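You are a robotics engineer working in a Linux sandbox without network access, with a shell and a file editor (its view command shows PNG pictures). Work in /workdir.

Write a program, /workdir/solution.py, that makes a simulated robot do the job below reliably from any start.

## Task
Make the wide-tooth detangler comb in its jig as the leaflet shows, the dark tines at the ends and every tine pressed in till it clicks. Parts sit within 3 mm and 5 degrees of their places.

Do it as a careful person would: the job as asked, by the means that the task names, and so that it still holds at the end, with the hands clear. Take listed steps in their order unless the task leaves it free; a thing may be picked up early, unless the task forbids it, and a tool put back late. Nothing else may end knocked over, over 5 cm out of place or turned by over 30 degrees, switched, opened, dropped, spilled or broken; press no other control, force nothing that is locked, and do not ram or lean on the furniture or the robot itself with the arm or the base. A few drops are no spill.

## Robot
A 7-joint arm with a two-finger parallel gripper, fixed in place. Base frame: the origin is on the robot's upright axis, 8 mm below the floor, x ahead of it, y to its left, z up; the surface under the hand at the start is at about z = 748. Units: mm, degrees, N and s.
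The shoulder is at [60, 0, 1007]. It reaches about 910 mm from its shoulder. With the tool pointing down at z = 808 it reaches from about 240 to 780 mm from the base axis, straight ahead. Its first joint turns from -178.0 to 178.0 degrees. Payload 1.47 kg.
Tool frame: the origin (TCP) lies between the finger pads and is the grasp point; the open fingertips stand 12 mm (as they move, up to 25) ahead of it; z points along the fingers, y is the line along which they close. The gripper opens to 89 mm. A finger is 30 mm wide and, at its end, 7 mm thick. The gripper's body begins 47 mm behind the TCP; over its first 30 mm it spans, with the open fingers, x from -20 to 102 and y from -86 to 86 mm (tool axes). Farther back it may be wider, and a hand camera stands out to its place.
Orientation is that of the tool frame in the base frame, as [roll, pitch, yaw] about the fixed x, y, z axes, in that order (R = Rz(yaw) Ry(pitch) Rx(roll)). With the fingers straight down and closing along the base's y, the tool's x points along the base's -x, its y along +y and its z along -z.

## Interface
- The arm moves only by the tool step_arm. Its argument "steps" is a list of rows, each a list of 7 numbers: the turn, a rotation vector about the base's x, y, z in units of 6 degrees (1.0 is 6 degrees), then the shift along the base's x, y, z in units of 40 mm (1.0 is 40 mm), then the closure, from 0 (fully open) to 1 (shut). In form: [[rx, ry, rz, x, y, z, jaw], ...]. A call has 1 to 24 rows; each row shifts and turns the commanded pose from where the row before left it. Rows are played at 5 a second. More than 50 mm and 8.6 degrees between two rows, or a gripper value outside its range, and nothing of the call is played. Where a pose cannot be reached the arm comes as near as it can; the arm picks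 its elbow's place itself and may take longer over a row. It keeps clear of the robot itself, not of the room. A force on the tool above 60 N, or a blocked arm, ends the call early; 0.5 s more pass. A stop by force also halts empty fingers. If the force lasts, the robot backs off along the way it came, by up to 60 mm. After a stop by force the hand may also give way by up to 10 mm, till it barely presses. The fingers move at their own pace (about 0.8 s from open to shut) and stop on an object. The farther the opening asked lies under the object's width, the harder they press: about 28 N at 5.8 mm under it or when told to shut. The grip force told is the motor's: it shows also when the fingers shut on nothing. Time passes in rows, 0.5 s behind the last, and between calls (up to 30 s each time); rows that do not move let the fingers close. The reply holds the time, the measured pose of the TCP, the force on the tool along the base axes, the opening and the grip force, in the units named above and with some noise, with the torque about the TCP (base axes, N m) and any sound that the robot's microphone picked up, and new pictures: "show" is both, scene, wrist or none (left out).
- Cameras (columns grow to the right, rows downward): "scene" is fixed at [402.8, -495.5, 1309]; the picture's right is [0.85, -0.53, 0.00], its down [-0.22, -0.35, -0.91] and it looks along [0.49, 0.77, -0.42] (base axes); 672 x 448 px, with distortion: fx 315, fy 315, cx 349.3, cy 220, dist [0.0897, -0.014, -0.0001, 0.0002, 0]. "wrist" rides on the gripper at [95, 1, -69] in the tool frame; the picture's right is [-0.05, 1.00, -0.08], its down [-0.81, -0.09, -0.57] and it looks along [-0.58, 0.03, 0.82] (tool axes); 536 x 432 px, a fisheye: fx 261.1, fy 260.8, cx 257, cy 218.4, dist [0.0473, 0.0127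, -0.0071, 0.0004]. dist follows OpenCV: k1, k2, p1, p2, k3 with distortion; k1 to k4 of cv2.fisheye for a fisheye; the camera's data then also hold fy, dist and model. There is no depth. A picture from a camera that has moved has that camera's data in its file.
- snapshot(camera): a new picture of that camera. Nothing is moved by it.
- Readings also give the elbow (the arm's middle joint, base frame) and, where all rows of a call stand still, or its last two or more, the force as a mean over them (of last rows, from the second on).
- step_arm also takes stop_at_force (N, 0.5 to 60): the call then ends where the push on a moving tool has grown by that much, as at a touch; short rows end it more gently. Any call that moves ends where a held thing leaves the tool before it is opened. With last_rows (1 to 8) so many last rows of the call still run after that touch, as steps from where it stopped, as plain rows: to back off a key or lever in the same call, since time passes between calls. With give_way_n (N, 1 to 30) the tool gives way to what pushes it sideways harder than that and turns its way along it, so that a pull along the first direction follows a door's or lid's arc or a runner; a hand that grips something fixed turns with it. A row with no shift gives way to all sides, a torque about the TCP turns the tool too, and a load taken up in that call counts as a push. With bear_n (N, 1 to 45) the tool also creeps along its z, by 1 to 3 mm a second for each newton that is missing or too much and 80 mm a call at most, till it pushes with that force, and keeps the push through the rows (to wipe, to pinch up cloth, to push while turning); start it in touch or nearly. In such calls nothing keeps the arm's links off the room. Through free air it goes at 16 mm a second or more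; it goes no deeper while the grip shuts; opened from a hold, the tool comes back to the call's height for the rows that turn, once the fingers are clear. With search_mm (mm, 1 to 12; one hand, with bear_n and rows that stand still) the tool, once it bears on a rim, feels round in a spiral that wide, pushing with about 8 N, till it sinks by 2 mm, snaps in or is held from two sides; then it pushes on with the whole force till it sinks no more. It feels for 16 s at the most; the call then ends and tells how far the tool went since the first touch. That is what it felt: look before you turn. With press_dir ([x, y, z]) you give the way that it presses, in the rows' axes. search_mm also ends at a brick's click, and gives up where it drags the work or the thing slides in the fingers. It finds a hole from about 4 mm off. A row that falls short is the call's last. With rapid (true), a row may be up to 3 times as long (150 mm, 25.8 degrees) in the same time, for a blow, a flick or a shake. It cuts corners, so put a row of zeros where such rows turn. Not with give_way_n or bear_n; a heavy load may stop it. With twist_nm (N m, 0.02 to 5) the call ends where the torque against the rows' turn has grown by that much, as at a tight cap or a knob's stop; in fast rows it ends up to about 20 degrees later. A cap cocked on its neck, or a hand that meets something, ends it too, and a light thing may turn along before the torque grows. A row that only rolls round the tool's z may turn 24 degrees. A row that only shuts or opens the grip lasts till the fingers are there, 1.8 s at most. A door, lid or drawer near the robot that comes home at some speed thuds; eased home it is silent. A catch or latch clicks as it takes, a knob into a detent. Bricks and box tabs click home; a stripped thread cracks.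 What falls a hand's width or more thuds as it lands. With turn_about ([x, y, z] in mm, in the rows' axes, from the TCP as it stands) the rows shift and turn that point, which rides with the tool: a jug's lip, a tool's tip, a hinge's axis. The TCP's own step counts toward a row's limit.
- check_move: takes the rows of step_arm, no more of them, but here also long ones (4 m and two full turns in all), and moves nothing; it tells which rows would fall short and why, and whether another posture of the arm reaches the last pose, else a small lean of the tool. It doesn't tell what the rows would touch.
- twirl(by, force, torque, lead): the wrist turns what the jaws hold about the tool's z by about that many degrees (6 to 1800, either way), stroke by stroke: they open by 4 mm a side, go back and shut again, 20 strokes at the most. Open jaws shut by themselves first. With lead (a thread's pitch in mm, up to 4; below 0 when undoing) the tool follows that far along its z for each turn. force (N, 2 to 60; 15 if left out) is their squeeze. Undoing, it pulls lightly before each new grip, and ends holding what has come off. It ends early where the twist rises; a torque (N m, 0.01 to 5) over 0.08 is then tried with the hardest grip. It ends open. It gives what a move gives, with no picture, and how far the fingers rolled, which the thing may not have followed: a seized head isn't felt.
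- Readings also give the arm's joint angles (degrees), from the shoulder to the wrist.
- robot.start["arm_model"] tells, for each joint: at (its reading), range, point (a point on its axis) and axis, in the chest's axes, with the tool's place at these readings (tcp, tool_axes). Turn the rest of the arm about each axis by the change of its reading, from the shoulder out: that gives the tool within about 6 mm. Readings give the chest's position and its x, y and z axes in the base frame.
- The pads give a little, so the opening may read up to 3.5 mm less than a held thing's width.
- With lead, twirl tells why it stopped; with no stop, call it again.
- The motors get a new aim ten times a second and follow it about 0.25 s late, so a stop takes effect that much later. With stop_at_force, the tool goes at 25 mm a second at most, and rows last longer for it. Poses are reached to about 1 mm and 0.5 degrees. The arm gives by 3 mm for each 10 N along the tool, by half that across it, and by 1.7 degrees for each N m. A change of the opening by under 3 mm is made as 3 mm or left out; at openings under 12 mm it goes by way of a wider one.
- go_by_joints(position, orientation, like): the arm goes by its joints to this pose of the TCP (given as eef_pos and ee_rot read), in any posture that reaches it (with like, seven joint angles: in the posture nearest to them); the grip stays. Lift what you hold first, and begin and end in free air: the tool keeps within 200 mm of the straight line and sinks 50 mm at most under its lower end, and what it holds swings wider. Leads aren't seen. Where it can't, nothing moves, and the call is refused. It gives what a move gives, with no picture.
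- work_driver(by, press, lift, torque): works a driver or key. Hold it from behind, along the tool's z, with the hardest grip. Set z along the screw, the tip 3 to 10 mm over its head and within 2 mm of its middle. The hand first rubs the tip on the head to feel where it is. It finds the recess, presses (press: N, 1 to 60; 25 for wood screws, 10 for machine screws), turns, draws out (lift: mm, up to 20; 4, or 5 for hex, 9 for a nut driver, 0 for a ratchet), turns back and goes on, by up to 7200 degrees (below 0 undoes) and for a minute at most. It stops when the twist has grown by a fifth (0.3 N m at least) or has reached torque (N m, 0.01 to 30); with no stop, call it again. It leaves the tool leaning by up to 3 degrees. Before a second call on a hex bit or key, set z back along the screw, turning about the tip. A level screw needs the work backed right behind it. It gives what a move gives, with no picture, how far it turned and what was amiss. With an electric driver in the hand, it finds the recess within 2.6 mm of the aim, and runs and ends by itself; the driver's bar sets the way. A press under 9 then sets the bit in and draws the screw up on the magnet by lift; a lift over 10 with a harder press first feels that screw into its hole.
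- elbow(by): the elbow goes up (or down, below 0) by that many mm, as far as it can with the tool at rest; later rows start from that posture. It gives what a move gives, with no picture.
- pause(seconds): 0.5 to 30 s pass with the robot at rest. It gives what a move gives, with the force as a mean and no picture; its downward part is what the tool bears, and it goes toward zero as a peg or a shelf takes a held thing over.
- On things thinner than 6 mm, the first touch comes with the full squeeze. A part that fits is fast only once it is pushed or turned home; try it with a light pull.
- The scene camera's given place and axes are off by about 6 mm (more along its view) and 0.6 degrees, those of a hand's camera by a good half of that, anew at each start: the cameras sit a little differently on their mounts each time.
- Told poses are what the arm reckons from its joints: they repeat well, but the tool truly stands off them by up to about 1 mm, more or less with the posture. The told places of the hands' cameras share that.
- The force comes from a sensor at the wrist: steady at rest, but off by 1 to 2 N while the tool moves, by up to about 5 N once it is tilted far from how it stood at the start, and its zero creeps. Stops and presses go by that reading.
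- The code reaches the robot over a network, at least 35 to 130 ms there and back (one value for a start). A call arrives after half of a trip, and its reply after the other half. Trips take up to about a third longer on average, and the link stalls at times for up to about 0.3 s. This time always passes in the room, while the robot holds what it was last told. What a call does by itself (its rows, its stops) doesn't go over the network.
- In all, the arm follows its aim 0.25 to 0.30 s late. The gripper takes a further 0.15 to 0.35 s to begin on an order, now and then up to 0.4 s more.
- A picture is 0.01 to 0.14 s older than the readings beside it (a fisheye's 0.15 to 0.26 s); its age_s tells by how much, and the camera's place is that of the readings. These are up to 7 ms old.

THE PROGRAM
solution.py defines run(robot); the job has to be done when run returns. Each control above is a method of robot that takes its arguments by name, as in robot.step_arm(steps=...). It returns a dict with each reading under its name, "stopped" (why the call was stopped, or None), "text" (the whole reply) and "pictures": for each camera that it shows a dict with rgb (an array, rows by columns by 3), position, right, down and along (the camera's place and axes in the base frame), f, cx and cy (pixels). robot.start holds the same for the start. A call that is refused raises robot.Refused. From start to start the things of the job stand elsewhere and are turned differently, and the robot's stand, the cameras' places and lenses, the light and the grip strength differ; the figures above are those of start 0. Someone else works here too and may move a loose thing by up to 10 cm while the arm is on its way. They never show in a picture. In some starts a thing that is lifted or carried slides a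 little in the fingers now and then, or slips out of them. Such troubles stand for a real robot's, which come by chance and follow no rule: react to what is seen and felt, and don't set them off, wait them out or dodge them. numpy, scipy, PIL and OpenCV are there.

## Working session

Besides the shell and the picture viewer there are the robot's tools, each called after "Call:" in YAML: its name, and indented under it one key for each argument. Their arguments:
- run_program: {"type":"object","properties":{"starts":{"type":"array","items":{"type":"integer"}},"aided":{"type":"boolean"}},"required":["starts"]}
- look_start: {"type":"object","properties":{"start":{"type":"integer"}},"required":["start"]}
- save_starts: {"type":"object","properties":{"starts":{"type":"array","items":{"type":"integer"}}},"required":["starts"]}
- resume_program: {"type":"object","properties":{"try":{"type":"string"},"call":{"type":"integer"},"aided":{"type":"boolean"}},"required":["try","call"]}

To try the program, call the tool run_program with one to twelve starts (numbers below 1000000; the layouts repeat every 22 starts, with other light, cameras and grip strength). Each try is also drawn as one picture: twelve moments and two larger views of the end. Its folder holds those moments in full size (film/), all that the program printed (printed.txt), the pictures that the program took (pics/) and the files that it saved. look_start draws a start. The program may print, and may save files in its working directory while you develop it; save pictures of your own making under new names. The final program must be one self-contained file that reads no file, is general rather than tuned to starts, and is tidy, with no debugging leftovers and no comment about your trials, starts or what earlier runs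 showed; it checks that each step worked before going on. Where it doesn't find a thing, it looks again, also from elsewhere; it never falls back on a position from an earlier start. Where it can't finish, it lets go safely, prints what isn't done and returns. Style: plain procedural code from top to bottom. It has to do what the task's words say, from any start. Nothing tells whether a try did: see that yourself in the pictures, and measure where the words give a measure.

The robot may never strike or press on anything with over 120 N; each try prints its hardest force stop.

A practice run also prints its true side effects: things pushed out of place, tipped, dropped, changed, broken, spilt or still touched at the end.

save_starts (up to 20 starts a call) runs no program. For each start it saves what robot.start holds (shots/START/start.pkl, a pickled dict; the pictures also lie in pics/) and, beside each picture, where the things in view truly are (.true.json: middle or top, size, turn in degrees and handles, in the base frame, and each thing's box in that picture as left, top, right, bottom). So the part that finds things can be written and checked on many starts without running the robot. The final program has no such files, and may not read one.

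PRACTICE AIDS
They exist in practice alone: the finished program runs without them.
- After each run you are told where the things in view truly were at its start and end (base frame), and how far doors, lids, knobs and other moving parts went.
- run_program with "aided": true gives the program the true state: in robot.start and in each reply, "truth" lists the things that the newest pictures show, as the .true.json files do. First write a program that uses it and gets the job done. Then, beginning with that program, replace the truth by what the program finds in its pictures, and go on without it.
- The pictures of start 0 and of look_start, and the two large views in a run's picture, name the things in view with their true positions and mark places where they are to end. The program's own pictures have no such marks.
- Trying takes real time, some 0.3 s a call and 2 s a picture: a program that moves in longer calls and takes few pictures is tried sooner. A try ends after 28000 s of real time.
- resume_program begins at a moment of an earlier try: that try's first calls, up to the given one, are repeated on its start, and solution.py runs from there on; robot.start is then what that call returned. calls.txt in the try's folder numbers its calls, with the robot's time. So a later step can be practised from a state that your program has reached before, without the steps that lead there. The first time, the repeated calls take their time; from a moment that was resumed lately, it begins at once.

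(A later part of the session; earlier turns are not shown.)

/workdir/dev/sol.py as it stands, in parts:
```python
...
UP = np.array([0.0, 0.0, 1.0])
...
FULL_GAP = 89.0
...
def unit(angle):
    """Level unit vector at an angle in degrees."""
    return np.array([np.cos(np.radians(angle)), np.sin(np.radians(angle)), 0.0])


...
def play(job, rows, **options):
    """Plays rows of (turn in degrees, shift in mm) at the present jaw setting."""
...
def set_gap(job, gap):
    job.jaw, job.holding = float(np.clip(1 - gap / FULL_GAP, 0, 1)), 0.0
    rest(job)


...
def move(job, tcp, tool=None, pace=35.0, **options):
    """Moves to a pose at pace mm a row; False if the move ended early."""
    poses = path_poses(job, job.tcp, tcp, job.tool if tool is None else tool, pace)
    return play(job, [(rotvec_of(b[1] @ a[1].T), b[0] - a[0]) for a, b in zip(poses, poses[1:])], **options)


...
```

```bash
cd /workdir && cat src/75_strays.py src/80_tines.py src/90_run.py
```

```text
# ---------------------------------------------------------------- tines that have gone astray

def look_round(job, spot):
    """Pictures of a place on the table from three sides."""
    return [look_clear(job, spot, azimuth_of(spot) + swing, tilt, 250) for swing, tilt in ((35, 12), (115, 4), (205, 8))]


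def find_stray(job, kind, sockets):
    """Looks for a tine of this kind, first where one was last known to be, then all over the table; None if in vain."""
    lookouts = [at(job.fixture, along, front, 0) for front in (110, -40) for along in (0, 230, -230)]
    lookouts.sort(key=lambda spot: np.linalg.norm(spot - job.last_seen))
    hint, visited = np.array([*job.last_seen[:2], job.fixture[2]]), []
    for number, lookout in enumerate([hint] + lookouts):
        wide = look_clear(job, lookout, azimuth_of(lookout) + (70 if number else 35), 0, 330)
        spots = [spot for spot, _ in warm_patches(job, stray_warmth(job, wide))]
        spots += [foot for foot in sockets if np.linalg.norm((foot - lookout)[:2]) < 25]
        crowded = [room(job, spot[None] + 45 * UP) < 0 for spot in spots]
        for k in np.argsort([np.linalg.norm(spot - hint) + 300 * near for spot, near in zip(spots, crowded)]):
            if sum(np.linalg.norm(spots[k] - spot) < 40 for spot in visited) <= min(number, 1):
                visited.append(spots[k])
                tine = stray_at(job, spots[k], kind, sockets)
                if tine is not None:
                    return tine
    return None


def stray_at(job, spot, kind, sockets):
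    """The tine of this kind that close pictures show about a spot, or None."""
    note("stray?", ((spot - job.fixture[:3]) @ turn(UP * job.fixture[3])).round())  # dev
    pics = look_round(job, spot)
    maps = [stray_warmth(job, pic) for pic in pics]
    for first in range(len(maps)):
        for point, level in warm_patches(job, maps[first]):
            if np.linalg.norm(point - spot) < 70:
                tine = fit_tine(job, maps[first:] + maps[:first], point, level, kind, sockets)
                if tine is not None and tine_kind(pics, job.mount, job.size, tine.foot, tine.axis) == kind:
                    return tine
    return None


def held_as(job, tine, tilt=None):
    """A tine just gripped, in the tool frame; tilt is the tool's tilt that stands it upright."""
    return SimpleNamespace(kind=tine.kind, foot=(tine.foot - job.tcp) @ job.tool, axis=tine.axis @ job.tool, tilt=tilt)


def reach_down(job, grip):
    """Sets the open fingers round a lying tine, as deep as the grip asks or the ground allows."""
    set_gap(job, grip.gap)
    travel(job, grip.tcp + 35 * UP, grip.tool, clear_height(job, grip.tcp + 100 * UP, grip.tool))
    approach(job, grip.tcp, grip.tool)
    lower_onto(job, np.zeros(3), grip.tcp + 8 * UP, grip.tool)
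    touch, _ = press(job, np.zeros(3), grip.tcp, 3.5, lambda way: TOUCH)
    if touch is not None and touch < -3:
        raise Mishap("the fingers met something beside the tine")


def take_flat_tine(job, tine, grip):
    """Grips a lying tine with the hand leaning over its tip; returns how it is held."""
    reach_down(job, grip)
    ground = (job.tcp + job.tool @ [-15, 0, FINGERTIP])[2]
    note("ground", ground - job.fixture[2])  # dev
    grip_part(job, grip.width)
    heading = heading_of(job.tool)
    foot = job.tcp + unit(heading) * ((tine.foot - job.tcp) @ unit(heading))
    foot[2] = ground + grip.width / 2
    held = held_as(job, SimpleNamespace(kind=tine.kind, foot=foot, axis=unit(heading)), FLAT_TILT + 90)
    held.foot[1] = 0
    return held


def move_loose_tine(job, tine):
    """Takes a tine from an awkward place or posture and lays it down where it is easy to grip."""
    grip = loose_grip(job, tine)
    if grip is None:
        raise Mishap("there is no room to grip the stray tine")
    note("loose grip", grip.cost, grip.what)  # dev
    job.tried.append((grip.tcp, grip.tool[:, 1]))
    reach_down(job, grip)
    move(job, job.tcp + UP * (fingertip(grip.width) - fingertip(grip.gap)))
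    grip_part(job, grip.width)
    lay_down(job, held_as(job, tine))


def lay_down(job, held):
    tcp, tool = laying_pose(job, held)
    move(job, job.tcp + 12 * UP, pace=5)
    carry(job, tcp + 14 * UP, tool, tine_points(held, job.size, 10))
    move(job, job.tcp - 24 * UP, pace=1.5, stop_at_force=3)
    note("laid", job.tcp - tcp)  # dev
    set_gap(job, job.holding + 8)
    move(job, job.tcp + 15 * UP, pace=5)


# ---------------------------------------------------------------- fitting the tines

def take_standing_tine(job, tines):
    """Grips the handiest of some standing tines; returns how it is held."""
    grips = [(standing_grip(job, tine), tine) for tine in tines]
    grip, tine = min(grips, key=lambda pair: pair[0].cost if pair[0] else np.inf)
    if grip is None:
        raise Trouble("a tine is out of reach")
    note("TAKE", tine.kind, tine.foot, "cost", grip.cost, "heading", wrap(heading_of(grip.tool) - job.fixture[3]), "tilt", grip.tilt)  # dev
    job.jaw = 1 - 22 / FULL_GAP
    travel(job, grip.tcp + 55 * UP, grip.tool)
    job.racked = [other for other in job.racked if other is not tine]
    approach(job, grip.tcp, grip.tool)
    lower_onto(job, np.zeros(3), grip.tcp, grip.tool)
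    grip_part(job, TINE_WIDTH[tine.kind] * job.size)
    held = held_as(job, tine, grip.tilt)
    held.foot[1] = 0
    return held


def bring_tine(job, held, index):
    """Carries the held tine round the front of the jig to its hole; measures both there and corrects the held foot."""
    angle, load = job.fixture[3], tine_points(held, job.size, 10)
    along, front, _ = (job.tcp + job.tool @ held.foot - job.fixture[:3]) @ turn(UP * angle)
    move(job, job.tcp + 14 * job.size * UP, pace=5)
    low, stops = RACK_TOP * job.size + 5, []
    if abs(along) > 150 and held.tilt < 30:
        lane = np.sign(along) * 158
        stops = [(lane, front, low, job.tool), (lane, max(front, 55), low, job.tool)]
    high = (JIG_FLOOR + SPINE_HEIGHT) * job.size + 8
    for *place, tool in stops + [(HOLES[index] * job.size - 10, 50, high, tool_axes(angle, -20))]:
        carry(job, at(job.fixture, *place) - tool @ held.foot, tool, load)
    pic = look(job)
    job.spine, seen = fit_spine([pic], job.mount, job.size, job.seat, np.array([1, 1, 0.01, 0.2, 0.01]), range(index, 8))
    note("holes", (job.spine - job.seat)[:3] @ turn(UP * angle), (job.spine - job.seat)[3], seen, dev_true(job, job.seat[:3], "spine"))  # dev
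    sight = measure_foot(pic, job.mount, job.size, held)
    note("foot", np.array(sight), dev_true(job, job.tcp + job.tool @ (held.foot + held.axis * TINE_LENGTH[held.kind] * job.size / 2)), held.tilt + 20, held.foot)  # dev
    if sight is not None:
        beside, below = sight
        held.foot = held.foot + [0, beside, 0] - held.axis * (below - 1.5 if abs(below - 1.5) > 2 else 0)


def caught_sideways(job):
    """Whether the held tine resists a nudge to either side, as it does with its peg in a hole."""
    side, forces = job.tool[:, 1], []
    for shift in (2.0, -4.0, 2.0):
        play(job, [(np.zeros(3), shift * side)] + [(np.zeros(3), np.zeros(3))] * 2)
        forces.append(job.force @ side)
    note("nudge", np.array(forces))  # dev
    return forces[1] - forces[0] > 1.5


def insert_tine(job, held, index):
    """Feels the held tine into its hole, presses as hard as the grip bears and lets go; True if it clicked."""
    flat = held.tilt > 30
    heading = job.fixture[3] - (28 if flat else 0)
    tool, hole = tool_axes(heading, held.tilt), hole_places(job.spine, job.size)[index]
    beside = 32 * unit(job.fixture[3] + 90) - 6 * unit(job.fixture[3])
    move(job, hole + beside + 14 * UP - tool @ held.foot, tool, pace=15)
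    firm = 9.0 if flat else 30.0
    for ahead, left in PROBES:
        target = hole + ahead * unit(heading) + left * unit(heading + 90)
        lower_onto(job, held.foot, target + 3 * UP, tool)
        _, way = press(job, held.foot, target, PEG_LENGTH * job.size + 1, lambda way: firm if way > 0.5 else 7.0, not flat)
        clicked = "snap" in job.sounds
        if clicked or way > 0.5 and caught_sideways(job):
            set_gap(job, 22)
            return clicked
    lay_down(job, held)
    raise Mishap("the tine didn't find its hole")


def press_from_above(job, index):
    """Presses a started tine home with the shut fingertips; True at its click."""
    tool = tool_axes(job.fixture[3])
    top = hole_places(job.spine, job.size)[index] + (TINE_LENGTH[HOLE_KINDS[index]] - PEG_LENGTH) * job.size * UP
    travel(job, top + 24 * UP - tool @ TINE_GRIP, tool, top[2] + FINGERTIP + 24)
    set_gap(job, 0)
    lower_onto(job, TINE_GRIP, top + 10 * UP, tool)
    press(job, TINE_GRIP, top, 4.0, lambda way: 36.0)
    return "snap" in job.sounds


def fetch_tine(job, index, strays_first):
    """Gets a tine for a hole, a stray one before those in the racks.

    Returns how it is held, or None if it already stands in that hole.
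    """
    kind = HOLE_KINDS[index]
    racked = [tine for tine in job.racked if tine.kind == kind]
    started = hole_places(job.spine, job.size)[index] - 4 * UP
    sockets = [started] + [slot for slot in job.slots if all(np.any(tine.foot != slot) for tine in job.racked)]
    for _ in range(4):
        astray = len(racked) < HOLE_KINDS[index:].count(kind) and (strays_first or not racked)
        tine = find_stray(job, kind, sockets) if astray else None
        if tine is None:
            if not racked:
                raise Trouble(f"no {kind} tine was found")
            return take_standing_tine(job, racked)
        job.last_seen = tine.foot + 30 * tine.axis
        if tine.axis[2] > 0.97:
            socket = min(sockets, key=lambda foot: np.linalg.norm(foot - tine.foot))
            if np.linalg.norm((socket - tine.foot)[:2]) > 4:
                socket = np.array([*job.last_seen[:2], tine.foot[2]])
            standing = SimpleNamespace(foot=socket, axis=UP, kind=kind)
            return None if socket is started else take_standing_tine(job, [standing])
        grip = flat_grip(job, tine)
        note("flat ease", grip.ease)  # dev
        if grip.ease > 0 and all(np.linalg.norm(grip.tcp - place) > 6 for place, _ in job.tried):
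            job.tried.append((grip.tcp, grip.tool[:, 1]))
            return take_flat_tine(job, tine, grip)
        move_loose_tine(job, tine)
        clear_hand(job)
    raise Mishap("the stray tine won't stay where it is laid")


def clear_hand(job):
    rise(job)
    set_gap(job, FULL_GAP)


def place_tine(job, index):
    """Fits a tine into a hole, trying again after each mishap until it has clicked."""
    for attempt in range(16):
        try:
            held = fetch_tine(job, index, attempt < 8)
            if held is not None:
                bring_tine(job, held, index)
            if held is not None and insert_tine(job, held, index) or press_from_above(job, index):
                foot = hole_places(job.spine, job.size)[index] - UP * PEG_LENGTH * job.size
                job.fitted.append(SimpleNamespace(foot=foot, axis=UP, kind=HOLE_KINDS[index]))
                note("RESULT", index, attempt)  # dev
                return
            raise Mishap("it didn't click")
        except Mishap as mishap:
            print(f"tine {index + 1}: {mishap}")
            note("MISHAP", mishap, ((job.tcp - job.fixture[:3]) @ turn(UP * job.fixture[3])).round())  # dev
            clear_hand(job)
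    raise Trouble(f"tine {index + 1} wouldn't go in")


# ---------------------------------------------------------------- the job

def run(robot):
    job = SimpleNamespace(robot=robot, jaw=0.0, mount=np.zeros(6), sounds="", fixture=None, spine=None, fitted=[],
                          holding=0.0, last_seen=None, tried=[])
    take_reading(job, robot.start)
    try:
        place_spine(job, survey(job))
        for index in range(len(HOLES)):
            place_tine(job, index)
        rise(job)
        look_at(job, job.seat[:3], job.fixture[3], 0, 300)
    except Trouble as trouble:
        print("not done:", trouble)
```

```bash
cd /workdir && cat src/20_find.py src/22_marks.py src/24_parts.py src/26_held.py src/27_loose.py
```

```text
# ---------------------------------------------------------------- finding things in pictures

def bar_kernel(length, width, margin, angle, step, offset=0.0):
    """Weights that compare a bar with its border; offset shifts the bar across its length."""
    grid = level_grid(np.zeros(3), np.hypot(length / 2 + margin, abs(offset) + width / 2 + margin), step)
    outside = np.maximum(abs(grid @ unit(angle)) - length / 2, abs(grid @ unit(angle + 90) - offset) - width / 2)
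    inner, border = outside <= 0, (outside > margin / 3) & (outside <= margin)
    return (inner / inner.sum() - border / border.sum()).astype(np.float32)


def best_places(scores, grid, angles, count, apart):
    """The best few (score, point, angle) of one score map per angle, some way apart."""
    best, which = np.max(scores, 0), np.argmax(scores, 0)
    places = []
    for _ in range(count):
        cell = np.unravel_index(best.argmax(), best.shape)
        places.append((best[cell], grid[cell], angles[which[cell]]))
        best[np.linalg.norm(grid - grid[cell], axis=-1) < apart] = -1
    return places


def guess_fixture(pic, mount):
    """Likely places (middle, angle) of the dark jig with a rack across each end."""
    step = 5.0
    grid = level_grid(np.array([SHOULDER[0], 0.0, TABLE_GUESS + 8]), 1000, step)
    colours, shown = sample(pic, mount, grid)
    light = np.log(colours.max(-1) * shown + 8)
    around = cv2.morphologyEx(light, cv2.MORPH_CLOSE, cv2.getStructuringElement(cv2.MORPH_ELLIPSE, (19, 19)))
    dark = cv2.GaussianBlur(np.clip((around - light - 0.15) / 0.35, 0, 1) * shown, (0, 0), 1.0)
    angles = np.arange(0.0, 180.0, 3.0)
    scores = []
    for angle in angles:
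        jig = cv2.filter2D(dark, -1, bar_kernel(250, 45, 30, angle, step))
        rack = cv2.dilate(cv2.filter2D(dark, -1, bar_kernel(180, 30, 30, angle + 90, step)), np.ones((5, 5)))
        shift = np.round(unit(angle)[1::-1] * RACK_ALONG / step).astype(int)
        parts = np.clip([jig, np.roll(rack, shift, (0, 1)), np.roll(rack, -shift, (0, 1))], 0.02, 1)
        scores.append(np.cbrt(parts.prod(0)))
    places = best_places(scores, grid - 8 * UP, angles, 2, 100)
    return [(middle, angle) for score, middle, angle in places if score > 0.5]


def disc_scores(pic, mount, grid, radius, bright):
    """How well a bright disc (a screw) or a dark one (a hole) fits at each point of a level grid."""
    step = np.linalg.norm(grid[0, 1] - grid[0, 0])
    colours, shown = sample(pic, mount, grid)
    if bright:
        slot = cv2.getStructuringElement(cv2.MORPH_ELLIPSE, (2 * round(1 / step) + 1,) * 2)
        image = cv2.morphologyEx(100 * np.log(colours.mean(-1) + 15), cv2.MORPH_CLOSE, slot)
    else:
        image = -colours[..., 0]
    image = image.astype(float)
    distance = np.linalg.norm(level_grid(np.zeros(3), radius + 2, step), axis=-1)
    window = (distance <= radius + 2) / np.sum(distance <= radius + 2)
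    shape = np.clip(radius - distance, -0.6, 0.6)
    shape -= np.sum(shape * window)
    shape /= np.sqrt(np.sum(shape**2 * window))
    spread = cv2.filter2D(image**2, -1, window) - cv2.filter2D(image, -1, window)**2
    scores = cv2.filter2D(image, -1, shape * window) / np.sqrt(np.maximum(spread, 0) + 40)
    return scores * (cv2.filter2D(shown.astype(float), -1, window) > 0.99)


def measure_disc(pic, mount, point, radius, bright, within):
    """Middle of the disc that lies within so many mm of the point, on its level; None if there is none."""
    ray = point - pic["position"]
    if -ray[2] < 0.5 * np.linalg.norm(ray):
        return None
    grid = level_grid(point, within + radius + 2.5, 0.25)
    scores = disc_scores(pic, mount, grid, radius, bright)
    distance = np.linalg.norm(grid - point, axis=-1)
    scores[distance > within + 0.5] = 0
    cell = np.unravel_index(scores.argmax(), scores.shape)
    if scores[cell] < 0.62 or distance[cell] > within:
        return None
    weights = np.maximum(scores - scores[cell] + 0.08, 0) * (np.linalg.norm(grid - grid[cell], axis=-1) < 2)
    return np.tensordot(weights, grid) / weights.sum()


def all_discs(pic, mount, centre, half, radius, bright):
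    """Middles of everything like such a disc on the level of the centre."""
    grid = level_grid(centre, half, 0.8)
    scores = disc_scores(pic, mount, grid, radius, bright)
    return grid[(scores > 0.5) & (scores == cv2.dilate(scores, np.ones((7, 7))))]


def on_level(pic, mount, points, height):
    """The points moved along their lines of sight to another height."""
    origin = camera_pose(pic, mount)[0]
    return origin + (points - origin) * ((height - origin[2]) / (points[..., 2] - origin[2]))[..., None]


def at(fixture, along, front, height):
    """A point given along the jig, toward its front and over the table."""
    x, y, table, angle, _ = fixture
    return np.array([x, y, table + height]) + along * unit(angle) + front * unit(angle + 90)


def screw_places(fixture):
    size = fixture[4]
    signs = [(a, b) for a in (-1, 1) for b in (-1, 1)]
    jig = [at(fixture, *(JIG_SCREW * [a, b, 1] * size)) for a, b in signs]
    racks = [at(fixture, a * RACK_ALONG, b * RACK_SCREW * size, RACK_SCREW_HEIGHT * size) for a, b in signs]
    return np.array(jig + racks)


def match_screws(pic, mount, middle, angle):
    """The fixture (x, y, table, angle, size) whose screws the picture shows near a guess; None if none."""
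    spots = all_discs(pic, mount, middle + 10 * UP, 280, SCREW_RADIUS, True)
    expected = screw_places([*middle, angle, 1.04])
    best, best_score = None, 4.3
    for table in np.arange(-36, 37, 3.0) + middle[2]:
        low, high = (on_level(pic, mount, spots, table + 1.04 * h) for h in (JIG_SCREW[2], RACK_SCREW_HEIGHT))
        near = [low[np.linalg.norm((low - screw)[:, :2], axis=1) < 55] for screw in expected[:4]]
        for side, starts, ends in ((-1, near[0], near[2]), (1, near[1], near[3])):
            for start, end in ((a, b) for a in starts for b in ends):
                size, direction = np.linalg.norm(end - start) / (2 * JIG_SCREW[0]), angle_of(end - start)
                if not 0.88 < size < 1.22 or abs(wrap(direction - angle)) > 7:
                    continue
                centre = (start + end) / 2 - side * JIG_SCREW[1] * size * unit(direction + 90)
                fixture = np.array([centre[0], centre[1], table, direction, size])
                gaps = [np.linalg.norm(((low if k < 4 else high) - screw)[:, :2], axis=1).min()
                        for k, screw in enumerate(screw_places(fixture))]
                score = np.exp(-np.square(gaps) / 18).sum()
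                if score > best_score:
                    best, best_score = fixture, score
    return best


def fit_fixture(pics, mount, fixture):
    """Refines the fixture and the camera's mounting error together from the screws in all pictures.

    Also returns how far, in pixels, each screw seen lies from the result.
    """
    first = np.concatenate([np.zeros(6), fixture])
    leeway = np.array([3, 3, 3, 0.5, 0.5, 0.5, 30, 30, 10, 10, 0.2])
    values = np.concatenate([mount, fixture])
    for within in (5.0, 2.0):
        sights = []
        for pic in pics:
            for k, screw in enumerate(screw_places(values[6:])):
                spot = measure_disc(pic, values[:6], screw, SCREW_RADIUS * values[10], True, within)
                if spot is not None:
                    sights.append((pic, k, project(pic, values[:6], spot)))

        def misfit(trial):
            screws = screw_places(trial[6:])
            errors = [project(pic, trial[:6], screws[k]) - pixel for pic, k, pixel in sights]
            return np.concatenate([0.3 * (trial - first) / leeway, *errors])

        result = least_squares(misfit, values, loss="soft_l1", f_scale=0.5, x_scale=leeway)
        values = result.x
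    return values[:6], values[6:], np.linalg.norm(result.fun[11:].reshape(-1, 2), axis=1)


def facing_lettering(pics, mount, fixture):
    """The fixture, turned if need be so that HANDLE and TINES lie on its front side."""
    lettering = [(along, front) for along in (*range(-85, -48, 3), *range(28, 53, 3)) for front in (18.5, 20, 21.5)]
    brightness = []
    for sign in (1, -1):
        points = np.array([[at(fixture, *np.array([sign * a, sign * b, JIG_FLOOR]) * fixture[4]) for a, b in lettering]])
        views = [tints(pic, mount, points) for pic in pics]
        brightness.append(np.concatenate([tint[shown] for tint, shown in views]).mean())
    return fixture + [0, 0, 0, 0 if brightness[0] > brightness[1] else 180, 0]


def tine_kind(pics, mount, size, foot, axis=UP):
    """Which tine has its foot at this point: "light", "dark" or None."""
    points = (foot + axis * size * np.arange(18.0, 48.0, 3.0)[:, None])[None]
    views = [tints(pic, mount, points) for pic in pics]
    seen = np.concatenate([tint[shown] for tint, shown in views])
    red, green, blue = seen.T
    if len(seen) < 5 or np.median(red - blue) < 0.1:
        return None
    return "light" if np.median(red - green) < 0.53 * np.median(red - blue) else "dark"


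def standing_things(pics, mount, fixture):
    """Top points of whatever coloured stands about on the table, such as the bottles."""
    grid = level_grid(at(fixture, 0, 60, 38), 480, 5.0)
    coloured, seen = 0, 0
    for pic in pics:
        tint, shown = tints(pic, mount, grid)
        coloured = coloured + (shown & (np.ptp(tint, axis=-1) > 0.3))
        seen = seen + shown
    return grid[(seen >= 2) & (coloured > 0.8 * seen)] + 25 * UP


def leaflet_edge(pics, mount, fixture):
    """Middle and angle of the edge on which the cream-coloured leaflet stands behind the jig."""
    step = 2.0
    grid = level_grid(at(fixture, 0, -130, 0), 460, step, fixture[3])
    views = [tints(pic, mount, grid) for pic in pics]
    seen = sum(shown.astype(float) for _, shown in views)
    cream = sum(np.interp(tint[..., 0] - tint[..., 2], [-0.03, 0.1, 0.16, 0.24], [-0.03, 0.1, 0.1, -0.05]) * shown
                for tint, shown in views) / (seen + 0.5)
    plausible = (abs((grid - fixture[:3]) @ unit(fixture[3] + 90) + 145) < 60) & (seen > 0)
    near = level_grid(np.zeros(3), LEAFLET_WIDTH / 2, step)
    angles, scores = np.arange(-20.0, 20.1, 0.5), []
    for angle in angles:
        front = near @ unit(angle + 90)
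        kernel = -front * np.exp(-front**2 / 32) * (abs(near @ unit(angle)) < LEAFLET_WIDTH / 2)
        scores.append(cv2.filter2D(cream, -1, kernel / abs(kernel).sum()) * plausible)
    note("leaflet score", np.max(scores) * 100)  # dev
    return best_places(scores, grid, angles + fixture[3], 1, 0)[0][1:]


def wood_map(pic, mount, points):
    tint, shown = tints(pic, mount, points)
    return (np.clip((tint[..., 0] - tint[..., 1] - 0.1) / 0.1, 0, 1) * shown).astype(np.float32)


def guess_spines(pic, mount, fixture):
    """Places (middle, angle) of wooden bars as long as the spine."""
    step, size = 3.0, fixture[4]
    grid = level_grid(at(fixture, 0, 80, 14 * size), 570, step)
    wood = cv2.GaussianBlur(wood_map(pic, mount, grid), (0, 0), 0.7)
    angles = np.arange(0.0, 180.0, 4.0)
    scores = [cv2.filter2D(wood, -1, bar_kernel(SPINE_LENGTH * size, 16, 27, angle, step)) for angle in angles]
    return [(middle, angle) for score, middle, angle in best_places(scores, grid, angles, 2, 120) if score > 0.35]


def hole_places(spine, size):
    """The holes of a spine, given as x, y, z of the middle of its top and the angle and slope toward its tip."""
    return spine[:3] + HOLES[:, None] * size * axis_of(spine)


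def match_holes(pic, mount, size, middle, angle):
    """The spine whose eight holes the picture shows near a guess of its top; None if they don't all show."""
    spots = all_discs(pic, mount, middle, 150, HOLE_RADIUS * size, False)
    spots = spots[abs((spots - middle) @ unit(angle + 90)) < 25]
    best, best_error = None, 1.6
    for first in spots:
        for last in spots:
            ratio = np.linalg.norm(first - last) / ((HOLES[0] - HOLES[-1]) * size)
            if not 0.88 < ratio < 1.3:
                continue
            error = np.linalg.norm(np.linspace(first, last, 8)[:, None] - spots, axis=-1).min(1).max()
            handle = last + (last - first) * np.linspace(0.25, 0.6, 10)[None, :, None]
            if error < best_error and wood_map(pic, mount, handle).mean() > 0.6:
                origin = camera_pose(pic, mount)[0]
                direction = angle_of(first - last)
                centre = origin + (first - origin) / ratio - HOLES[0] * size * unit(direction)
                best, best_error = np.array([*centre, direction, 0.0]), error
    return best


def fit_spine(pics, mount, size, spine, leeway, holes=range(8), within=2.5):
    """Refines a spine from its open holes, each value within about its leeway; also how many holes were seen."""
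    sights = []
    for pic in pics:
        for k in holes:
            spot = measure_disc(pic, mount, hole_places(spine, size)[k], HOLE_RADIUS * size, False, within)
            if spot is not None:
                sights.append((pic, k, project(pic, mount, spot)))

    def misfit(change):
        places = hole_places(spine + change * leeway, size)
        return np.concatenate([0.2 * change, *[project(pic, mount, places[k]) - pixel for pic, k, pixel in sights]])

    return spine + least_squares(misfit, np.zeros(5), loss="soft_l1", f_scale=0.5).x * leeway, len(sights)


def measure_foot(pic, mount, size, held):
    """Where the held tine's foot shows against the table: mm beside and below the expected place, or None."""
    step, side = 0.15, np.array([0.0, 1.0, 0.0])
    below, beside = np.arange(-22, 22, step), np.arange(-33, 34) * step
    points = held.foot - below[:, None, None] * held.axis + beside[None, :, None] * side
    tint, _ = tints(pic, mount, pic["tcp"] + points @ pic["tool"].T)
    table_like = np.exp(tint[..., 2] - tint[..., 0] if held.kind == "light" else tint[..., 2])
    reach = round(1.5 / step)
    edge = np.r_[np.ones(reach), 0, -np.ones(reach)] / reach
    rise_at = np.convolve(table_like[:, abs(beside) < 1.3].mean(1), edge, "same")
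    rise_at[:4 * reach] = rise_at[-2 * reach:] = 0
    end = rise_at.argmax()
    note("foot edge", rise_at[end])  # dev
    if rise_at[end] < 0.06:
        return None
    across = table_like[end - 3 * reach:end - reach].mean(0)
    centres = np.arange(-1.5, 1.5, 0.05)
    rim = np.linspace(0.1, 1.1, 6)
    contrast = sum(np.interp(centres[:, None] + sign * (PEG_RADIUS * size + rim), beside, across)
                   - np.interp(centres[:, None] + sign * (PEG_RADIUS * size - rim), beside, across) for sign in (-1, 1))
    return centres[contrast.sum(1).argmax()], below[end]


def tine_points(tine, size, stations=None):
    """Rings of points round a tine: at the ends of its peg, its shaft and its taper, or at so many even stations."""
    length, radius = TINE_LENGTH[tine.kind], TINE_WIDTH[tine.kind] / 2
    heights = np.array([0, PEG_LENGTH, PEG_LENGTH, 0.6 * length, length - 1.5, length]) * size
    radii = np.array([PEG_RADIUS, PEG_RADIUS, radius, radius, 2.1, 0.8]) * size
    if stations:
        even = np.linspace(0, heights[-1], stations)
        heights, radii = even, np.interp(even, heights, radii)
    first = np.cross(tine.axis, [0.6, 0.1, -0.8])
    first /= np.linalg.norm(first)
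    angles = np.linspace(0, 2 * np.pi, 16, endpoint=False)[:, None]
    ring = np.cos(angles) * first + np.sin(angles) * np.cross(tine.axis, first)
    return (tine.foot + heights[:, None, None] * tine.axis + radii[:, None, None] * ring).reshape(-1, 3)


def tine_outline(pic, mount, size, tine):
    """The pixels that span a tine's peg, and those that span its body."""
    return np.split(project(pic, mount, tine_points(tine, size)), [32])


def tine_at(pose, size, kind):
    """The tine with its middle at pose[:3] and the angle and slope of its axis in pose[3:]."""
    axis = axis_of(pose)
    return SimpleNamespace(foot=pose[:3] - axis * TINE_LENGTH[kind] * size / 2, axis=axis, kind=kind)


def stray_warmth(job, pic):
    """A picture of how wood-coloured each pixel is, in which the known parts of the comb are masked."""
    tint = np.log(cv2.GaussianBlur(pic["rgb"].astype(np.float32), (0, 0), 0.6) / pic["ground"] + 0.04)
    outlines = [part for tine in job.racked + job.fitted for part in tine_outline(pic, job.mount, job.size, tine)]
    for along, half_along, half_front, top in SPINE_BLOCKS * job.size:
        corners = box_points((along - half_along, along + half_along), (-half_front, half_front), (JIG_FLOOR + 4, top))
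        outlines.append(project(pic, job.mount, job.fixture[:3] + corners @ turn(-UP * job.fixture[3])))
    free = pic["clear"].copy()
    for outline in outlines:
        cv2.fillConvexPoly(free, cv2.convexHull(outline.round().astype(np.int32)), 0)
    return dict(pic, rgb=(tint[..., 0] - tint[..., 2]).astype(np.float32), clear=cv2.erode(free, np.ones((5, 5))))


def warm_patches(job, warmth):
    """Tine-sized patches of wood colour on the table, short of the leaflet: (point, warmth) of each."""
    step = 1.5
    grid = level_grid(at(job.fixture, 0, 0, 5), 400, step, job.fixture[3])
    edge, angle = job.leaflet
    level, shown = sample(warmth, job.mount, grid)
    shown &= ((grid - edge) @ unit(angle + 90) > -12) | (abs((grid - edge) @ unit(angle)) > 0.55 * LEAFLET_WIDTH)
    shown &= abs((grid - job.fixture[:3]) @ unit(job.fixture[3] + 90) - 50) < 250
    warm = cv2.GaussianBlur(level * shown, (0, 0), 1.0) > 0.15
    count, labels, stats, _ = cv2.connectedComponentsWithStats(warm.astype(np.uint8))
    patches = [labels == k for k in range(1, count) if 50 < stats[k, cv2.CC_STAT_AREA] * step**2 < 2500]
    return [(grid[patch].mean(0), np.percentile(level[patch], 70)) for patch in patches]


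def overlap(views, mount, size, tine, grown=0):
    """Sum of the pictures' weights within a tine's outline, and the unmasked area there, both in square mm."""
    total = np.zeros(2)
    for pic, weights in views:
        parts = [((part + 0.5) * ZOOM - 0.5).round().astype(np.int32) for part in tine_outline(pic, mount, size, tine)]
        corner = np.maximum(np.vstack(parts).min(0) - grown, 0)
        right, bottom = np.maximum(np.vstack(parts).max(0) + grown + 1, 0)
        window = weights[corner[1]:bottom, corner[0]:right]
        if window.size:
            inside = np.zeros(window.shape[:2], np.uint8)
            for part in parts:
                cv2.fillConvexPoly(inside, cv2.convexHull(part - corner), 1)
            inside = cv2.dilate(inside, np.ones((2 * grown + 1,) * 2))
            cell = (np.linalg.norm(tine.foot + 30 * tine.axis - pic["position"]) / pic["f"] / ZOOM)**2
            total += np.array(cv2.mean(window, inside)[:2]) * cv2.countNonZero(inside) * cell
    return total


def fit_tine(job, maps, point, level, kind, sockets):
    """The lying, leaning or standing tine that a patch in the first of the warmth pictures is; None if it isn't one.

    Sockets are the places of a tine's foot in the empty holes where it may stand.
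    """
    views = []
    for pic in maps:
        weights = np.dstack([np.clip(2 * pic["rgb"] / level - 1, -1, 1) * pic["clear"], pic["clear"]])
        views.append((pic, cv2.resize(weights, None, fx=ZOOM, fy=ZOOM)))

    def misfit(pose):
        tine = tine_at(pose, job.size, kind)
        sunk = max(0.0, job.fixture[2] - tine_points(tine, job.size)[:, 2].min())
        return 2.0 * (pose[2] - job.fixture[2]) + 30 * sunk - overlap(views, job.mount, job.size, tine)[0]

    def refined(pose, scale):
        simplex = pose + scale * np.vstack([np.zeros(5), np.diag([1, 1, 1, 2, 3])])
        return minimize(misfit, pose, method="Nelder-Mead",
                        options=dict(initial_simplex=simplex, xatol=0.15, fatol=1, maxfev=250)).x

    slopes = ((0, 5), (0, 12), (0, 19), (0, 32), (-25, 15), (25, 15), (-55, 25), (60, 27), (85, 30))
    guesses = [min((np.array([*on_level(maps[0], job.mount, point, job.fixture[2] + height), angle, slope])
                    for angle in range(0, 360, 12)), key=misfit) for slope, height in slopes]
    guesses += [np.array([*(foot + UP * TINE_LENGTH[kind] * job.size / 2), 0, 90])
                for foot in sockets if np.linalg.norm((foot - point)[:2]) < 50]
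    pose = min((refined(guess, 4) for guess in guesses), key=misfit)
    ways = [refined(refined(way, 2), 0.7) for way in (pose, pose * [1, 1, 1, 1, -1] + [0, 0, 0, 180, 0])]
    tine = tine_at(min(ways, key=misfit), job.size, kind)
    inner, outer = (overlap(views, job.mount, job.size, tine, grown) for grown in (0, 4 * ZOOM))
    contrast = inner[0] / (inner[1] + 40) - (outer[0] - inner[0]) / (outer[1] - inner[1] + 40)
    note("fit tine", kind, (min(ways, key=misfit)[:3] - job.fixture[:3]) @ turn(UP * job.fixture[3]), min(ways, key=misfit)[3:] - [job.fixture[3], 0], "contrast", contrast, inner.round(), "ways", np.round(sorted(map(misfit, ways))), "level", level, dev_true(job, min(ways, key=misfit)[:3]))  # dev
    return tine if contrast > 1.0 and inner[0] > 0.3 * inner[1] + 40 else None
```

```bash
cd /workdir && cat dev/x_roll.py dev/exp.py dev/build.sh dev/ed.py dev/mis.py; ls runs runs/020*; ls runs/020_start10 | head -50
```

```text
def truth(job):
    rest(job,show="wrist"); t=[t for t in job.reply["truth"] if "spine" in t["name"]][0]
    return np.array(t["centre"]),t["yaw"],t["tilt"]
def experiment(job):
    F=job.fixture; s=job.size
    c,yaw,tilt=truth(job)
    for lean,depth in ((45,0),(45,0),(45,0),(45,0),(40,0),(40,0),(40,0),(40,0),(35,0),(35,0),(50,0),(50,0)):
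        side=45<tilt<135
        w,h=(SPINE_HEIGHT*s,SPINE_WIDTH*s) if side else (SPINE_WIDTH*s,SPINE_HEIGHT*s)
        place=at(F,0,135,0); az=azimuth_of(place)
        head=az+190; depth=h-7*np.tan(np.radians(lean))-0.5
        h0=min((yaw,yaw+180),key=lambda a:abs(wrap(a-head)))
        tool=tool_axes(h0); set_gap(job,40)
        tcp=np.array([*c[:2],F[2]+FINGERTIP])
        travel(job,tcp+30*UP,tool); lower_onto(job,np.zeros(3),tcp+3*UP,tool)
        press(job,np.zeros(3),tcp,5,lambda way:TOUCH)
        ground=job.tcp[2]-fingertip(40)
        move(job,np.array([*tcp[:2],ground+h-depth+FINGERTIP]),pace=5)
        try:
            grip_part(job,w)
            dep=ground+h+FINGERTIP-job.tcp[2]
            tool=tool_axes(head,0,lean)
            corner=np.array([0,-w/2,FINGERTIP+h-dep])
            move(job,job.tcp+10*UP)
            move(job,place+10*UP-tool_axes(head)@corner,tool_axes(head))
            ok=move(job,place+14*UP-tool@corner,tool,pace=5)
            t,_=press(job,corner,place,4,lambda way:TOUCH)
            z=(job.tcp+job.tool@corner)[2]-ground; zf=(job.tcp+job.tool@[0,-w/2-7,FINGERTIP])[2]-ground
            J=job.reply["joint angles"]; E=job.reply["elbow"]
            set_gap(job,w+4)
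            mid=truth(job)[2]
            move(job,job.tcp+32*unit(head-90)+2*UP,pace=3)
            move(job,job.tcp+40*UP)
            note("TURN",lean,dep,"from",tilt,"corner z",z,"finger z",zf,"open",mid,"after",truth(job)[2],J,E,ok)
        except Mishap as m: note("TURN",m)
        rise(job); set_gap(job,60); move(job,job.tcp,tool_axes(head))
        take_reading(job,job.robot.elbow(by=200)); note('ELBOW',job.reply['joint angles'],job.reply['elbow']); c,yaw,tilt=truth(job)
"""Builds solution.py = library + a job state from a pickle + an experiment body."""
import sys,pickle,base64
def build(body, pkls):
    states=[pickle.load(open(f,'rb')) for f in pkls]
    blob=base64.b64encode(pickle.dumps([(p['tcp'],j) for p,j in states])).decode()
    src=open('dev/sol.py').read()+f'''

import base64
def run(robot):
    S=pickle.loads(base64.b64decode("{blob}"))
    j=min(S,key=lambda s:np.linalg.norm(s[0]-robot.start["eef_pos"]))[1]
    job=SimpleNamespace(robot=robot,**j)
    for k,v in dict(tried=[],holding=False,spine=job.seat,last_seen=job.seat[:3],clicks=0).items():
        if getattr(job,k,None) is None: setattr(job,k,v)
    take_reading(job,robot.start)
    experiment(job)
'''+open(body).read()
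    open('solution.py','w').write(src)
if __name__=='__main__': build(sys.argv[1],sys.argv[2:])
cd /workdir; cat src/*.py > dev/sol.py
if [ "$1" = final ]; then grep -v '# dev$' dev/sol.py > solution.py; else cp dev/sol.py solution.py; fi
python3 -m py_compile solution.py
def sub(f,a,b):
    s=open('/workdir/src/'+f).read(); assert s.count(a)==1,(f,a,s.count(a)); open('/workdir/src/'+f,'w').write(s.replace(a,b))
def func(f,name,text):
    """Replaces a whole top-level function."""
    s=open('/workdir/src/'+f).read(); a=s.index('def '+name+'(')
    b=s.find('\n\n\n',a)
    open('/workdir/src/'+f,'w').write(s[:a]+(text.strip('\n')+'\n\n\n' if text else '')+(s[b+3:] if b>0 else ''))
"""Log lines from each mishap to the next result."""
import sys,re
for f in sys.argv[1:]:
    print('==',f); on=False; cur=[]
    for l in open(f'runs/{f}/log.txt'):
        l=re.sub(r'\s+',' ',l).replace("array(","").replace("'true', ","")
        if 'MISHAP' in l or 'stray?' in l: on=True
        if '] press' in l:
            v=[list(map(float,x.split())) for x in re.findall(r'\[([^\]]*)\]',l)[1:3]]; cur.append(v+['snap' in l]); continue
        if '] eased' in l:
            t=[c for c in cur if c[1][2]>1.8] or cur
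            l='   press z %.1f..%.1f F %.0f xy %s %s'%(t[0][0][2],t[-1][0][2],max(c[1][2] for c in t),t[-1][0][:2],'SNAP' if cur[-1][2] else ''); cur=[]
        if (on and not re.search('carry|holes|foot edge|left the tool',l)) or ('ODD' in l and 'left the tool' not in l): print(l[:175])
        if 'RESULT' in l: on=False
runs:
002_start1
004_start0
005_start0
006_start0
007_start0
009_start0
009_start1
009_start10
009_start11
009_start2
009_start3
009_start4
009_start5
009_start6
009_start7
009_start8
009_start9
010_start0
010_start1
010_start9
011_start1
011_start2
011_start3
011_start4
011_start5
011_start9
012_start1
013_start9
014_start3
015_start5
016_start3
017_start3
018_start10
018_start11
018_start12
018_start13
018_start14
018_start15
018_start16
018_start6
018_start7
018_start8
019_start13
020_start0
020_start10
020_start16
020_start7
021_start0
022_start0

runs/020_start0:
calls.txt
film
film.png
log.txt
p005.pkl
p007.pkl
p009.pkl
p011.pkl
p013.pkl
p015.pkl
p017.pkl
p019.pkl
p021.pkl
p025.pkl
p033.pkl
p043.pkl
p045.pkl
p062.pkl
p097.pkl
p132.pkl
p171.pkl
p214.pkl
p255.pkl
p293.pkl
p331.pkl
p353.pkl
pics
printed.txt
solution.py

runs/020_start10:
calls.txt
film
film.png
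log.txt
p005.pkl
p007.pkl
p009.pkl
p011.pkl
p013.pkl
p015.pkl
p017.pkl
p019.pkl
p021.pkl
p026.pkl
p037.pkl
p039.pkl
p044.pkl
p055.pkl
p057.pkl
p059.pkl
p061.pkl
p063.pkl
p065.pkl
p067.pkl
p069.pkl
p071.pkl
p073.pkl
pics
printed.txt
solution.py

runs/020_start16:
calls.txt
film
film.png
log.txt
p005.pkl
p007.pkl
p009.pkl
p011.pkl
p013.pkl
p015.pkl
p017.pkl
p019.pkl
p021.pkl
p026.pkl
p034.pkl
p037.pkl
p042.pkl
p051.pkl
p061.pkl
p063.pkl
p078.pkl
p117.pkl
p155.pkl
p191.pkl
p228.pkl
p268.pkl
p270.pkl
p273.pkl
p275.pkl
p297.pkl
p361.pkl
p363.pkl
p366.pkl
p368.pkl
p399.pkl
p401.pkl
p404.pkl
p406.pkl
p428.pkl
p484.pkl
p509.pkl
pics
printed.txt
solution.py

runs/020_start7:
calls.txt
film
film.png
log.txt
p005.pkl
p007.pkl
p009.pkl
p011.pkl
p013.pkl
p015.pkl
p017.pkl
p019.pkl
p021.pkl
p025.pkl
p035.pkl
p037.pkl
p041.pkl
p049.pkl
p077.pkl
p079.pkl
p098.pkl
p100.pkl
p103.pkl
p105.pkl
p136.pkl
p138.pkl
p141.pkl
p143.pkl
p165.pkl
p197.pkl
p234.pkl
p270.pkl
p310.pkl
p312.pkl
p315.pkl
p317.pkl
p339.pkl
p378.pkl
p412.pkl
p510.pkl
p512.pkl
p515.pkl
p517.pkl
p539.pkl
p572.pkl
p593.pkl
pics
printed.txt
solution.py
calls.txt
film
film.png
log.txt
p005.pkl
p007.pkl
p009.pkl
p011.pkl
p013.pkl
p015.pkl
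p017.pkl
p019.pkl
p021.pkl
p026.pkl
p037.pkl
p039.pkl
p044.pkl
p055.pkl
p057.pkl
p059.pkl
p061.pkl
p063.pkl
p065.pkl
p067.pkl
p069.pkl
p071.pkl
p073.pkl
pics
printed.txt
solution.py
```

```bash
cd /workdir && cat runs/020_start10/log.txt | cut -c1-220; cat runs/020_start10/calls.txt | sed -n 20,60p | cut -c1-200
```

```text
[19] survey [ 0.5  -0.97  1.73  0.05  0.21  0.05] [663.1   71.42 748.04  75.36   1.08] 45 0.29
[19] racked ['light', 'light', 'light', 'light', 'dark', 'dark', 'light', 'light']
[19] leaflet score 2.19
[21] spine off [83.65 94.86 -6.74] -153.83 -0.02
[21] spine grip (51.02668516664397, 0, 0.0, 0.0)
[26] over spine [592.68 177.18 770.51 -78.48  -0.02] 8 ('true', array([  0.05,  -0.71, -10.51]), 0, 101.0)
[30] spine gap 16.5 16.47
[31] ODD 64.2 ['stopped in row 4: the held thing left the tool; the commanded pose is now the measured one'] [10.2, 25.0, 8.3, 104.4, -4.5, 50.9, -81.0] 0.0
[39] spine off [88.1  82.54 -6.52] -153.73 -0.06
[39] spine grip (59.37032341090482, 0, 0.0, 0.0)
[44] over spine [605.61 178.53 770.7  -78.44  -0.04] 8 ('true', array([ -0.59,  -0.5 , -10.7 ]), 0, 101.0)
[48] spine gap 16.7 16.47
[50] ODD 101.7 ['stopped in row 16: the held thing left the tool; the commanded pose is now the measured one'] [27.0, 29.6, -18.8, 94.2, 11.0, 57.9, 20.3] 0.0
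20 44.8 s step_arm
21 45.8 s step_arm
22 48.1 s step_arm
23 53.5 s step_arm
24 54.9 s step_arm
25 56.0 s step_arm
26 57.0 s step_arm
27 58.4 s step_arm
28 59.6 s step_arm
29 61.4 s step_arm
30 62.9 s step_arm
31 64.2 s step_arm
32 69.6 s step_arm
33 71.0 s step_arm
34 72.3 s step_arm
35 73.9 s step_arm
36 75.8 s step_arm
37 76.8 s step_arm
38 78.6 s step_arm
39 79.6 s step_arm
40 81.8 s step_arm
41 87.2 s step_arm
42 88.5 s step_arm
43 89.7 s step_arm
44 90.7 s step_arm
45 92.1 s step_arm
46 93.3 s step_arm
47 95.1 s step_arm
48 96.4 s step_arm
49 98.0 s step_arm
50 101.7 s step_arm
51 104.7 s step_arm
52 106.1 s step_arm
53 107.6 s step_arm
54 109.6 s step_arm
55 110.6 s step_arm
56 112.0 s step_arm
57 113.0 s step_arm
58 114.6 s step_arm
59 115.6 s step_arm
60 117.2 s step_arm
```

```bash
cd /workdir && for r in 020_start7 020_start16 020_start0 011_start2; do echo == $r; grep -n -E "spine|ODD" runs/$r/log.txt | head -24 | cut -c1-200; done
```

```text
== 020_start7
4:[21] spine off [-38.62 -74.5   -6.2 ] -4.87 0.04
5:[21] spine grip (46.32324211700624, 0, 0.0, 0.0)
6:[25] over spine [675.28 196.44 751.93  88.79   0.02] 8 ('true', array([-0.42, -0.73, -8.93]), 0, -91.0)
7:[29] spine gap 15.1 15.12
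8:[32] ODD 60.1 ['stopped in row 3: the held thing left the tool; the commanded pose is now the measured one'] [32.1, 34.9, -9.6, 98.3, 7.2, 47.5, 105.4] 0.0
9:[37] spine off [-48.79  55.34  -6.5 ] -12.49 -0.02
10:[37] spine grip (22.48508759071541, 0, 0.0, -4.0)
11:[41] over spine [546.3  177.67 751.69  81.32  -0.03] 8 ('true', array([-0.56, -0.8 , -8.69]), 0, -99.0)
12:[45] spine gap 15.1 15.12
13:[49] held spine [-0.35  0.99 -1.  ] [-0.1  -0.07] 6 ('true', array([-0.12, -0.64,  0.45]), 0, -86.0)
14:[55] spine down 7.85 [-0.1  0.   0.1]
15:[61] spine down 7.52 [-0.6 -0.5 -0.3]
16:[67] spine down 7.37 [ 0.  -0.1 -0.2]
17:[73] spine down 1.43 [-0.2  0.1  0.6]
18:[79] spine off [ 0.79 -0.32  1.15] 0.07 0.0
24:[93] ODD 131.9 ['stopped in row 12: the held thing left the tool; the commanded pose is now the measured one'] [45.5, 35.3, -13.3, 94.9, -7.2, 61.0, 130.2] 0.0
135:[305] ODD 407.5 ['stopped in row 12: the held thing left the tool; the commanded pose is now the measured one'] [34.0, 29.4, 0.5, 104.6, -23.5, 51.6, 115.2] 0.0
166:[358] ODD 474.8 ['out of reach, approached as far as the arm can: row 9 (row 9: joint 7 at its end (1 is at the shoulder); short by 11.0 mm and 4.0 degrees)'] [72.3, 78.4, -91.2, 59.5, 80.8, 94.7,
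167:[359] ODD 475.6 ['out of reach, approached as far as the arm can: row 1 (row 1: joint 7 at its end (1 is at the shoulder); short by 7.0 mm and 4.0 degrees)'] [72.2, 78.3, -91.0, 59.9, 80.7, 94.5, 
168:[360] ODD 477.9 ['out of reach, approached as far as the arm can: row 8 (row 8: joint 7 at its end (1 is at the shoulder); short by 18.0 mm and 0.0 degrees)'] [69.5, 73.1, -109.3, 53.8, 87.2, 113.
== 020_start16
4:[21] spine off [-36.62 225.24  -6.41] -105.74 -0.06
5:[21] spine grip (7.009429146178498, 0, 0.0, 0.0)
6:[26] over spine [397.34 139.86 752.4  -21.12  -0.06] 8 ('true', array([-0.37,  0.  , -9.4 ]), 0, 159.0)
7:[30] spine gap 0.0 14.69
8:[37] spine off [ 34.64 283.05  -6.21] -109.3 -0.02
9:[37] spine grip (7.009429146178498, 0, 0.0, 0.0)
10:[42] over spine [346.39 216.34 752.46 -24.59  -0.04] 8 ('true', array([-0.21, -0.47, -9.46]), 0, 155.0)
11:[46] spine gap 14.8 14.69
12:[51] held spine [ 1.03  0.15 -0.28] [-0.12  0.36] 6 ('true', array([-0.78,  0.05,  0.25]), 0, -95.0)
13:[57] spine down 0.99 [-0.2  1.   0.7]
14:[63] spine off [-0.26  0.15  1.07] 0.25 -0.01
128:[263] ODD 365.9 ['stopped in row 14: the held thing left the tool; the commanded pose is now the measured one'] [75.1, 57.7, -66.2, 97.2, 35.8, 66.7, 96.1] 0.0
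171:[338] ODD 453.4 ['out of reach, approached as far as the arm can: row 11 (row 11: joint 7 at its end (1 is at the shoulder); short by 14.0 mm and 6.0 degrees)'] [60.5, 74.3, -83.1, 55.2, 73.3, 93.
172:[339] ODD 454.2 ['out of reach, approached as far as the arm can: row 1 (row 1: joint 7 at its end (1 is at the shoulder); short by 12.0 mm and 5.0 degrees)'] [60.0, 82.9, -99.4, 54.2, 89.6, 101.7
173:[340] ODD 457.0 ['out of reach, approached as far as the arm can: row 11 (row 11: joint 7 at its end (1 is at the shoulder); short by 20.0 mm and 1.0 degrees)'] [58.8, 68.7, -110.4, 48.6, 86.3, 11
178:[356] ODD 486.5 ['stopped in row 23: the held thing left the tool; the commanded pose is now the measured one'] [20.2, 23.2, 3.2, 118.4, -5.9, 26.8, 12.4] 0.0
== 020_start0
4:[21] spine off [56.23 96.3  -6.19] 149.61 -0.04
5:[21] spine grip (62.53842409344536, 0, 0.0, 0.0)
6:[25] over spine [ 504.34  275.35  768.16 -120.65   -0.08] 8 ('true', array([ 0.47, -0.12, -9.16]), 0, 59.0)
7:[29] spine gap 15.2 15.19
8:[33] held spine [-0.21  0.29  0.06] [ 0.   -0.16] 5 ('true', array([-0.22,  0.23, -1.14]), 1, -90.0)
9:[39] spine down 1.42 [-0.3 -0.3  0.9]
10:[45] spine off [ 0.66 -0.09  1.27] 0.03 -0.08
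== 011_start2
3:[21] spine off [-34.57 103.71  -6.15] 164.32 -0.01
4:[21] spine grip (50.66046173865719, 0, 0.0, 0.0)
5:[25] over spine [ 549.22  148.15  769.66 -110.65   -0.05] 8 ('true', array([-0.15,  0.78, -9.66]), 0, 69.0)
6:[29] spine gap 16.4 16.03
7:[33] held spine [-0.23  0.56 -0.12] [-0.32 -1.45] 3 ('true', array([-74.57,  -0.19,  -2.34]), 1, -95.0)
9:[39] spine down 10.1 [-0.6  0.1  0.7]
11:[45] spine down 9.45 [-0.6 -0.3  0.5]
13:[51] spine down 9.83 [-0.7 -0.3  0.8]
15:[57] spine down 4.61 [ 0.  -0.2  0.5]
17:[63] spine down 3.93 [-3.4  0.   1.4]
18:[69] spine off [-75.27  -0.37   9.6 ] 0.13 -0.06
19:[69] spine grip (0.0, 0, 0.0, 0.0)
20:[73] over spine [649.32  98.   785.65  84.86  -0.06] 8 ('true', array([-0.03,  0.32, -9.65]), 0, -95.0)
21:[77] spine gap 16.0 16.03
22:[78] ODD 118.1 ['stopped in row 4: the held thing left the tool; the commanded pose is now the measured one'] [25.3, 31.3, -18.5, 92.2, 10.8, 58.2, 99.0] 0.0
```

```bash
cd /workdir && grep TURN runs/022_start0/log.txt | cut -c1-150; python3 - <<'E'
s=open('dev/x_roll.py').read()
s=s.replace("((45,0),(45,0),(45,0),(45,0),(40,0),(40,0),(40,0),(40,0),(35,0),(35,0),(50,0),(50,0))","[(45,12)]*4+[(50,12)]*4+[(45,20)]*4+[(50,20)]*4").replace("for lean,depth in","for lean,speed in")
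a=s.index("            set_gap(job,w+4)"); b=s.index("            move(job,job.tcp+40*UP)")
s=s[:a]+"""            job.jaw,job.holding=1-(job.holding+4)/FULL_GAP,0
            play(job,[(np.zeros(3),speed*unit(head-90))]*5)
            mid=speed
"""+s[b:]
open('dev/x_roll.py','w').write(s)
E
python3 dev/exp.py dev/x_roll.py runs/020_start0/p021.pkl
```

```text
[36] TURN 45 12.86 from 0 corner z -0.12 finger z 0.03 open 49 after 90 [60.0, 25.8, -12.7, 124.8, -51.9, 52.7, 50.6] [157.0, 145.2, 1248.1] True
[60] TURN the part slipped out of the fingers
[100] TURN 45 8.36 from 90 corner z -0.14 finger z -0.3 open 124 after 179 [79.5, 29.3, -33.5, 126.0, -41.9, 46.1, 44.3] [121.1, 173.1, 1240.9] True
[141] TURN 45 13.36 from 179 corner z -0.39 finger z -0.59 open 134 after 90 [101.7, 41.9, -55.7, 128.1, -17.0, 37.5, 26.7] [58.1, 222.0, 1206.1] True
[181] TURN 40 8.86 from 90 corner z -0.02 finger z 0.33 open 90 after 90 [110.6, 52.5, -65.5, 129.4, 13.2, 35.3, 2.4] [18.0, 246.9, 1168.1] True
[221] TURN 40 9.06 from 90 corner z 0.08 finger z 0.24 open 58 after 0 [112.0, 54.8, -66.6, 129.5, 17.2, 35.6, -0.4] [10.1, 250.9, 1158.9] True
[262] TURN 40 14.26 from 0 corner z -0.07 finger z -0.16 open 43 after 90 [111.9, 55.2, -66.2, 129.1, 17.3, 35.8, 0.2] [10.2, 252.0, 1157.0] True
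[303] TURN 40 9.26 from 90 corner z 0.55 finger z 0.54 open 90 after 90 [112.1, 55.3, -66.8, 129.2, 17.8, 36.1, -0.7] [9.9, 252.1, 1156.9] True
[343] TURN 35 9.96 from 90 corner z 0.13 finger z 0.4 open 90 after 90 [109.4, 50.2, -66.1, 130.4, 19.0, 34.2, -4.6] [26.0, 240.9, 1178.0] True
[384] TURN 35 9.66 from 90 corner z -0.36 finger z 0.2 open 90 after 90 [109.5, 51.0, -66.4, 130.1, 20.7, 34.5, -5.9] [25.0, 243.1, 1175.0] True
[424] TURN 50 6.66 from 90 corner z 0.01 finger z 0.09 open 90 after 90 [74.3, 30.2, -25.5, 123.4, -47.6, 53.1, 50.0] [133.1, 175.0, 1235.9] True
[463] TURN 50 6.56 from 90 corner z 0.08 finger z 0.26 open 90 after 90 [97.4, 39.5, -49.4, 126.0, -29.3, 43.0, 37.7] [72.1, 216.0, 1211.0] True
```

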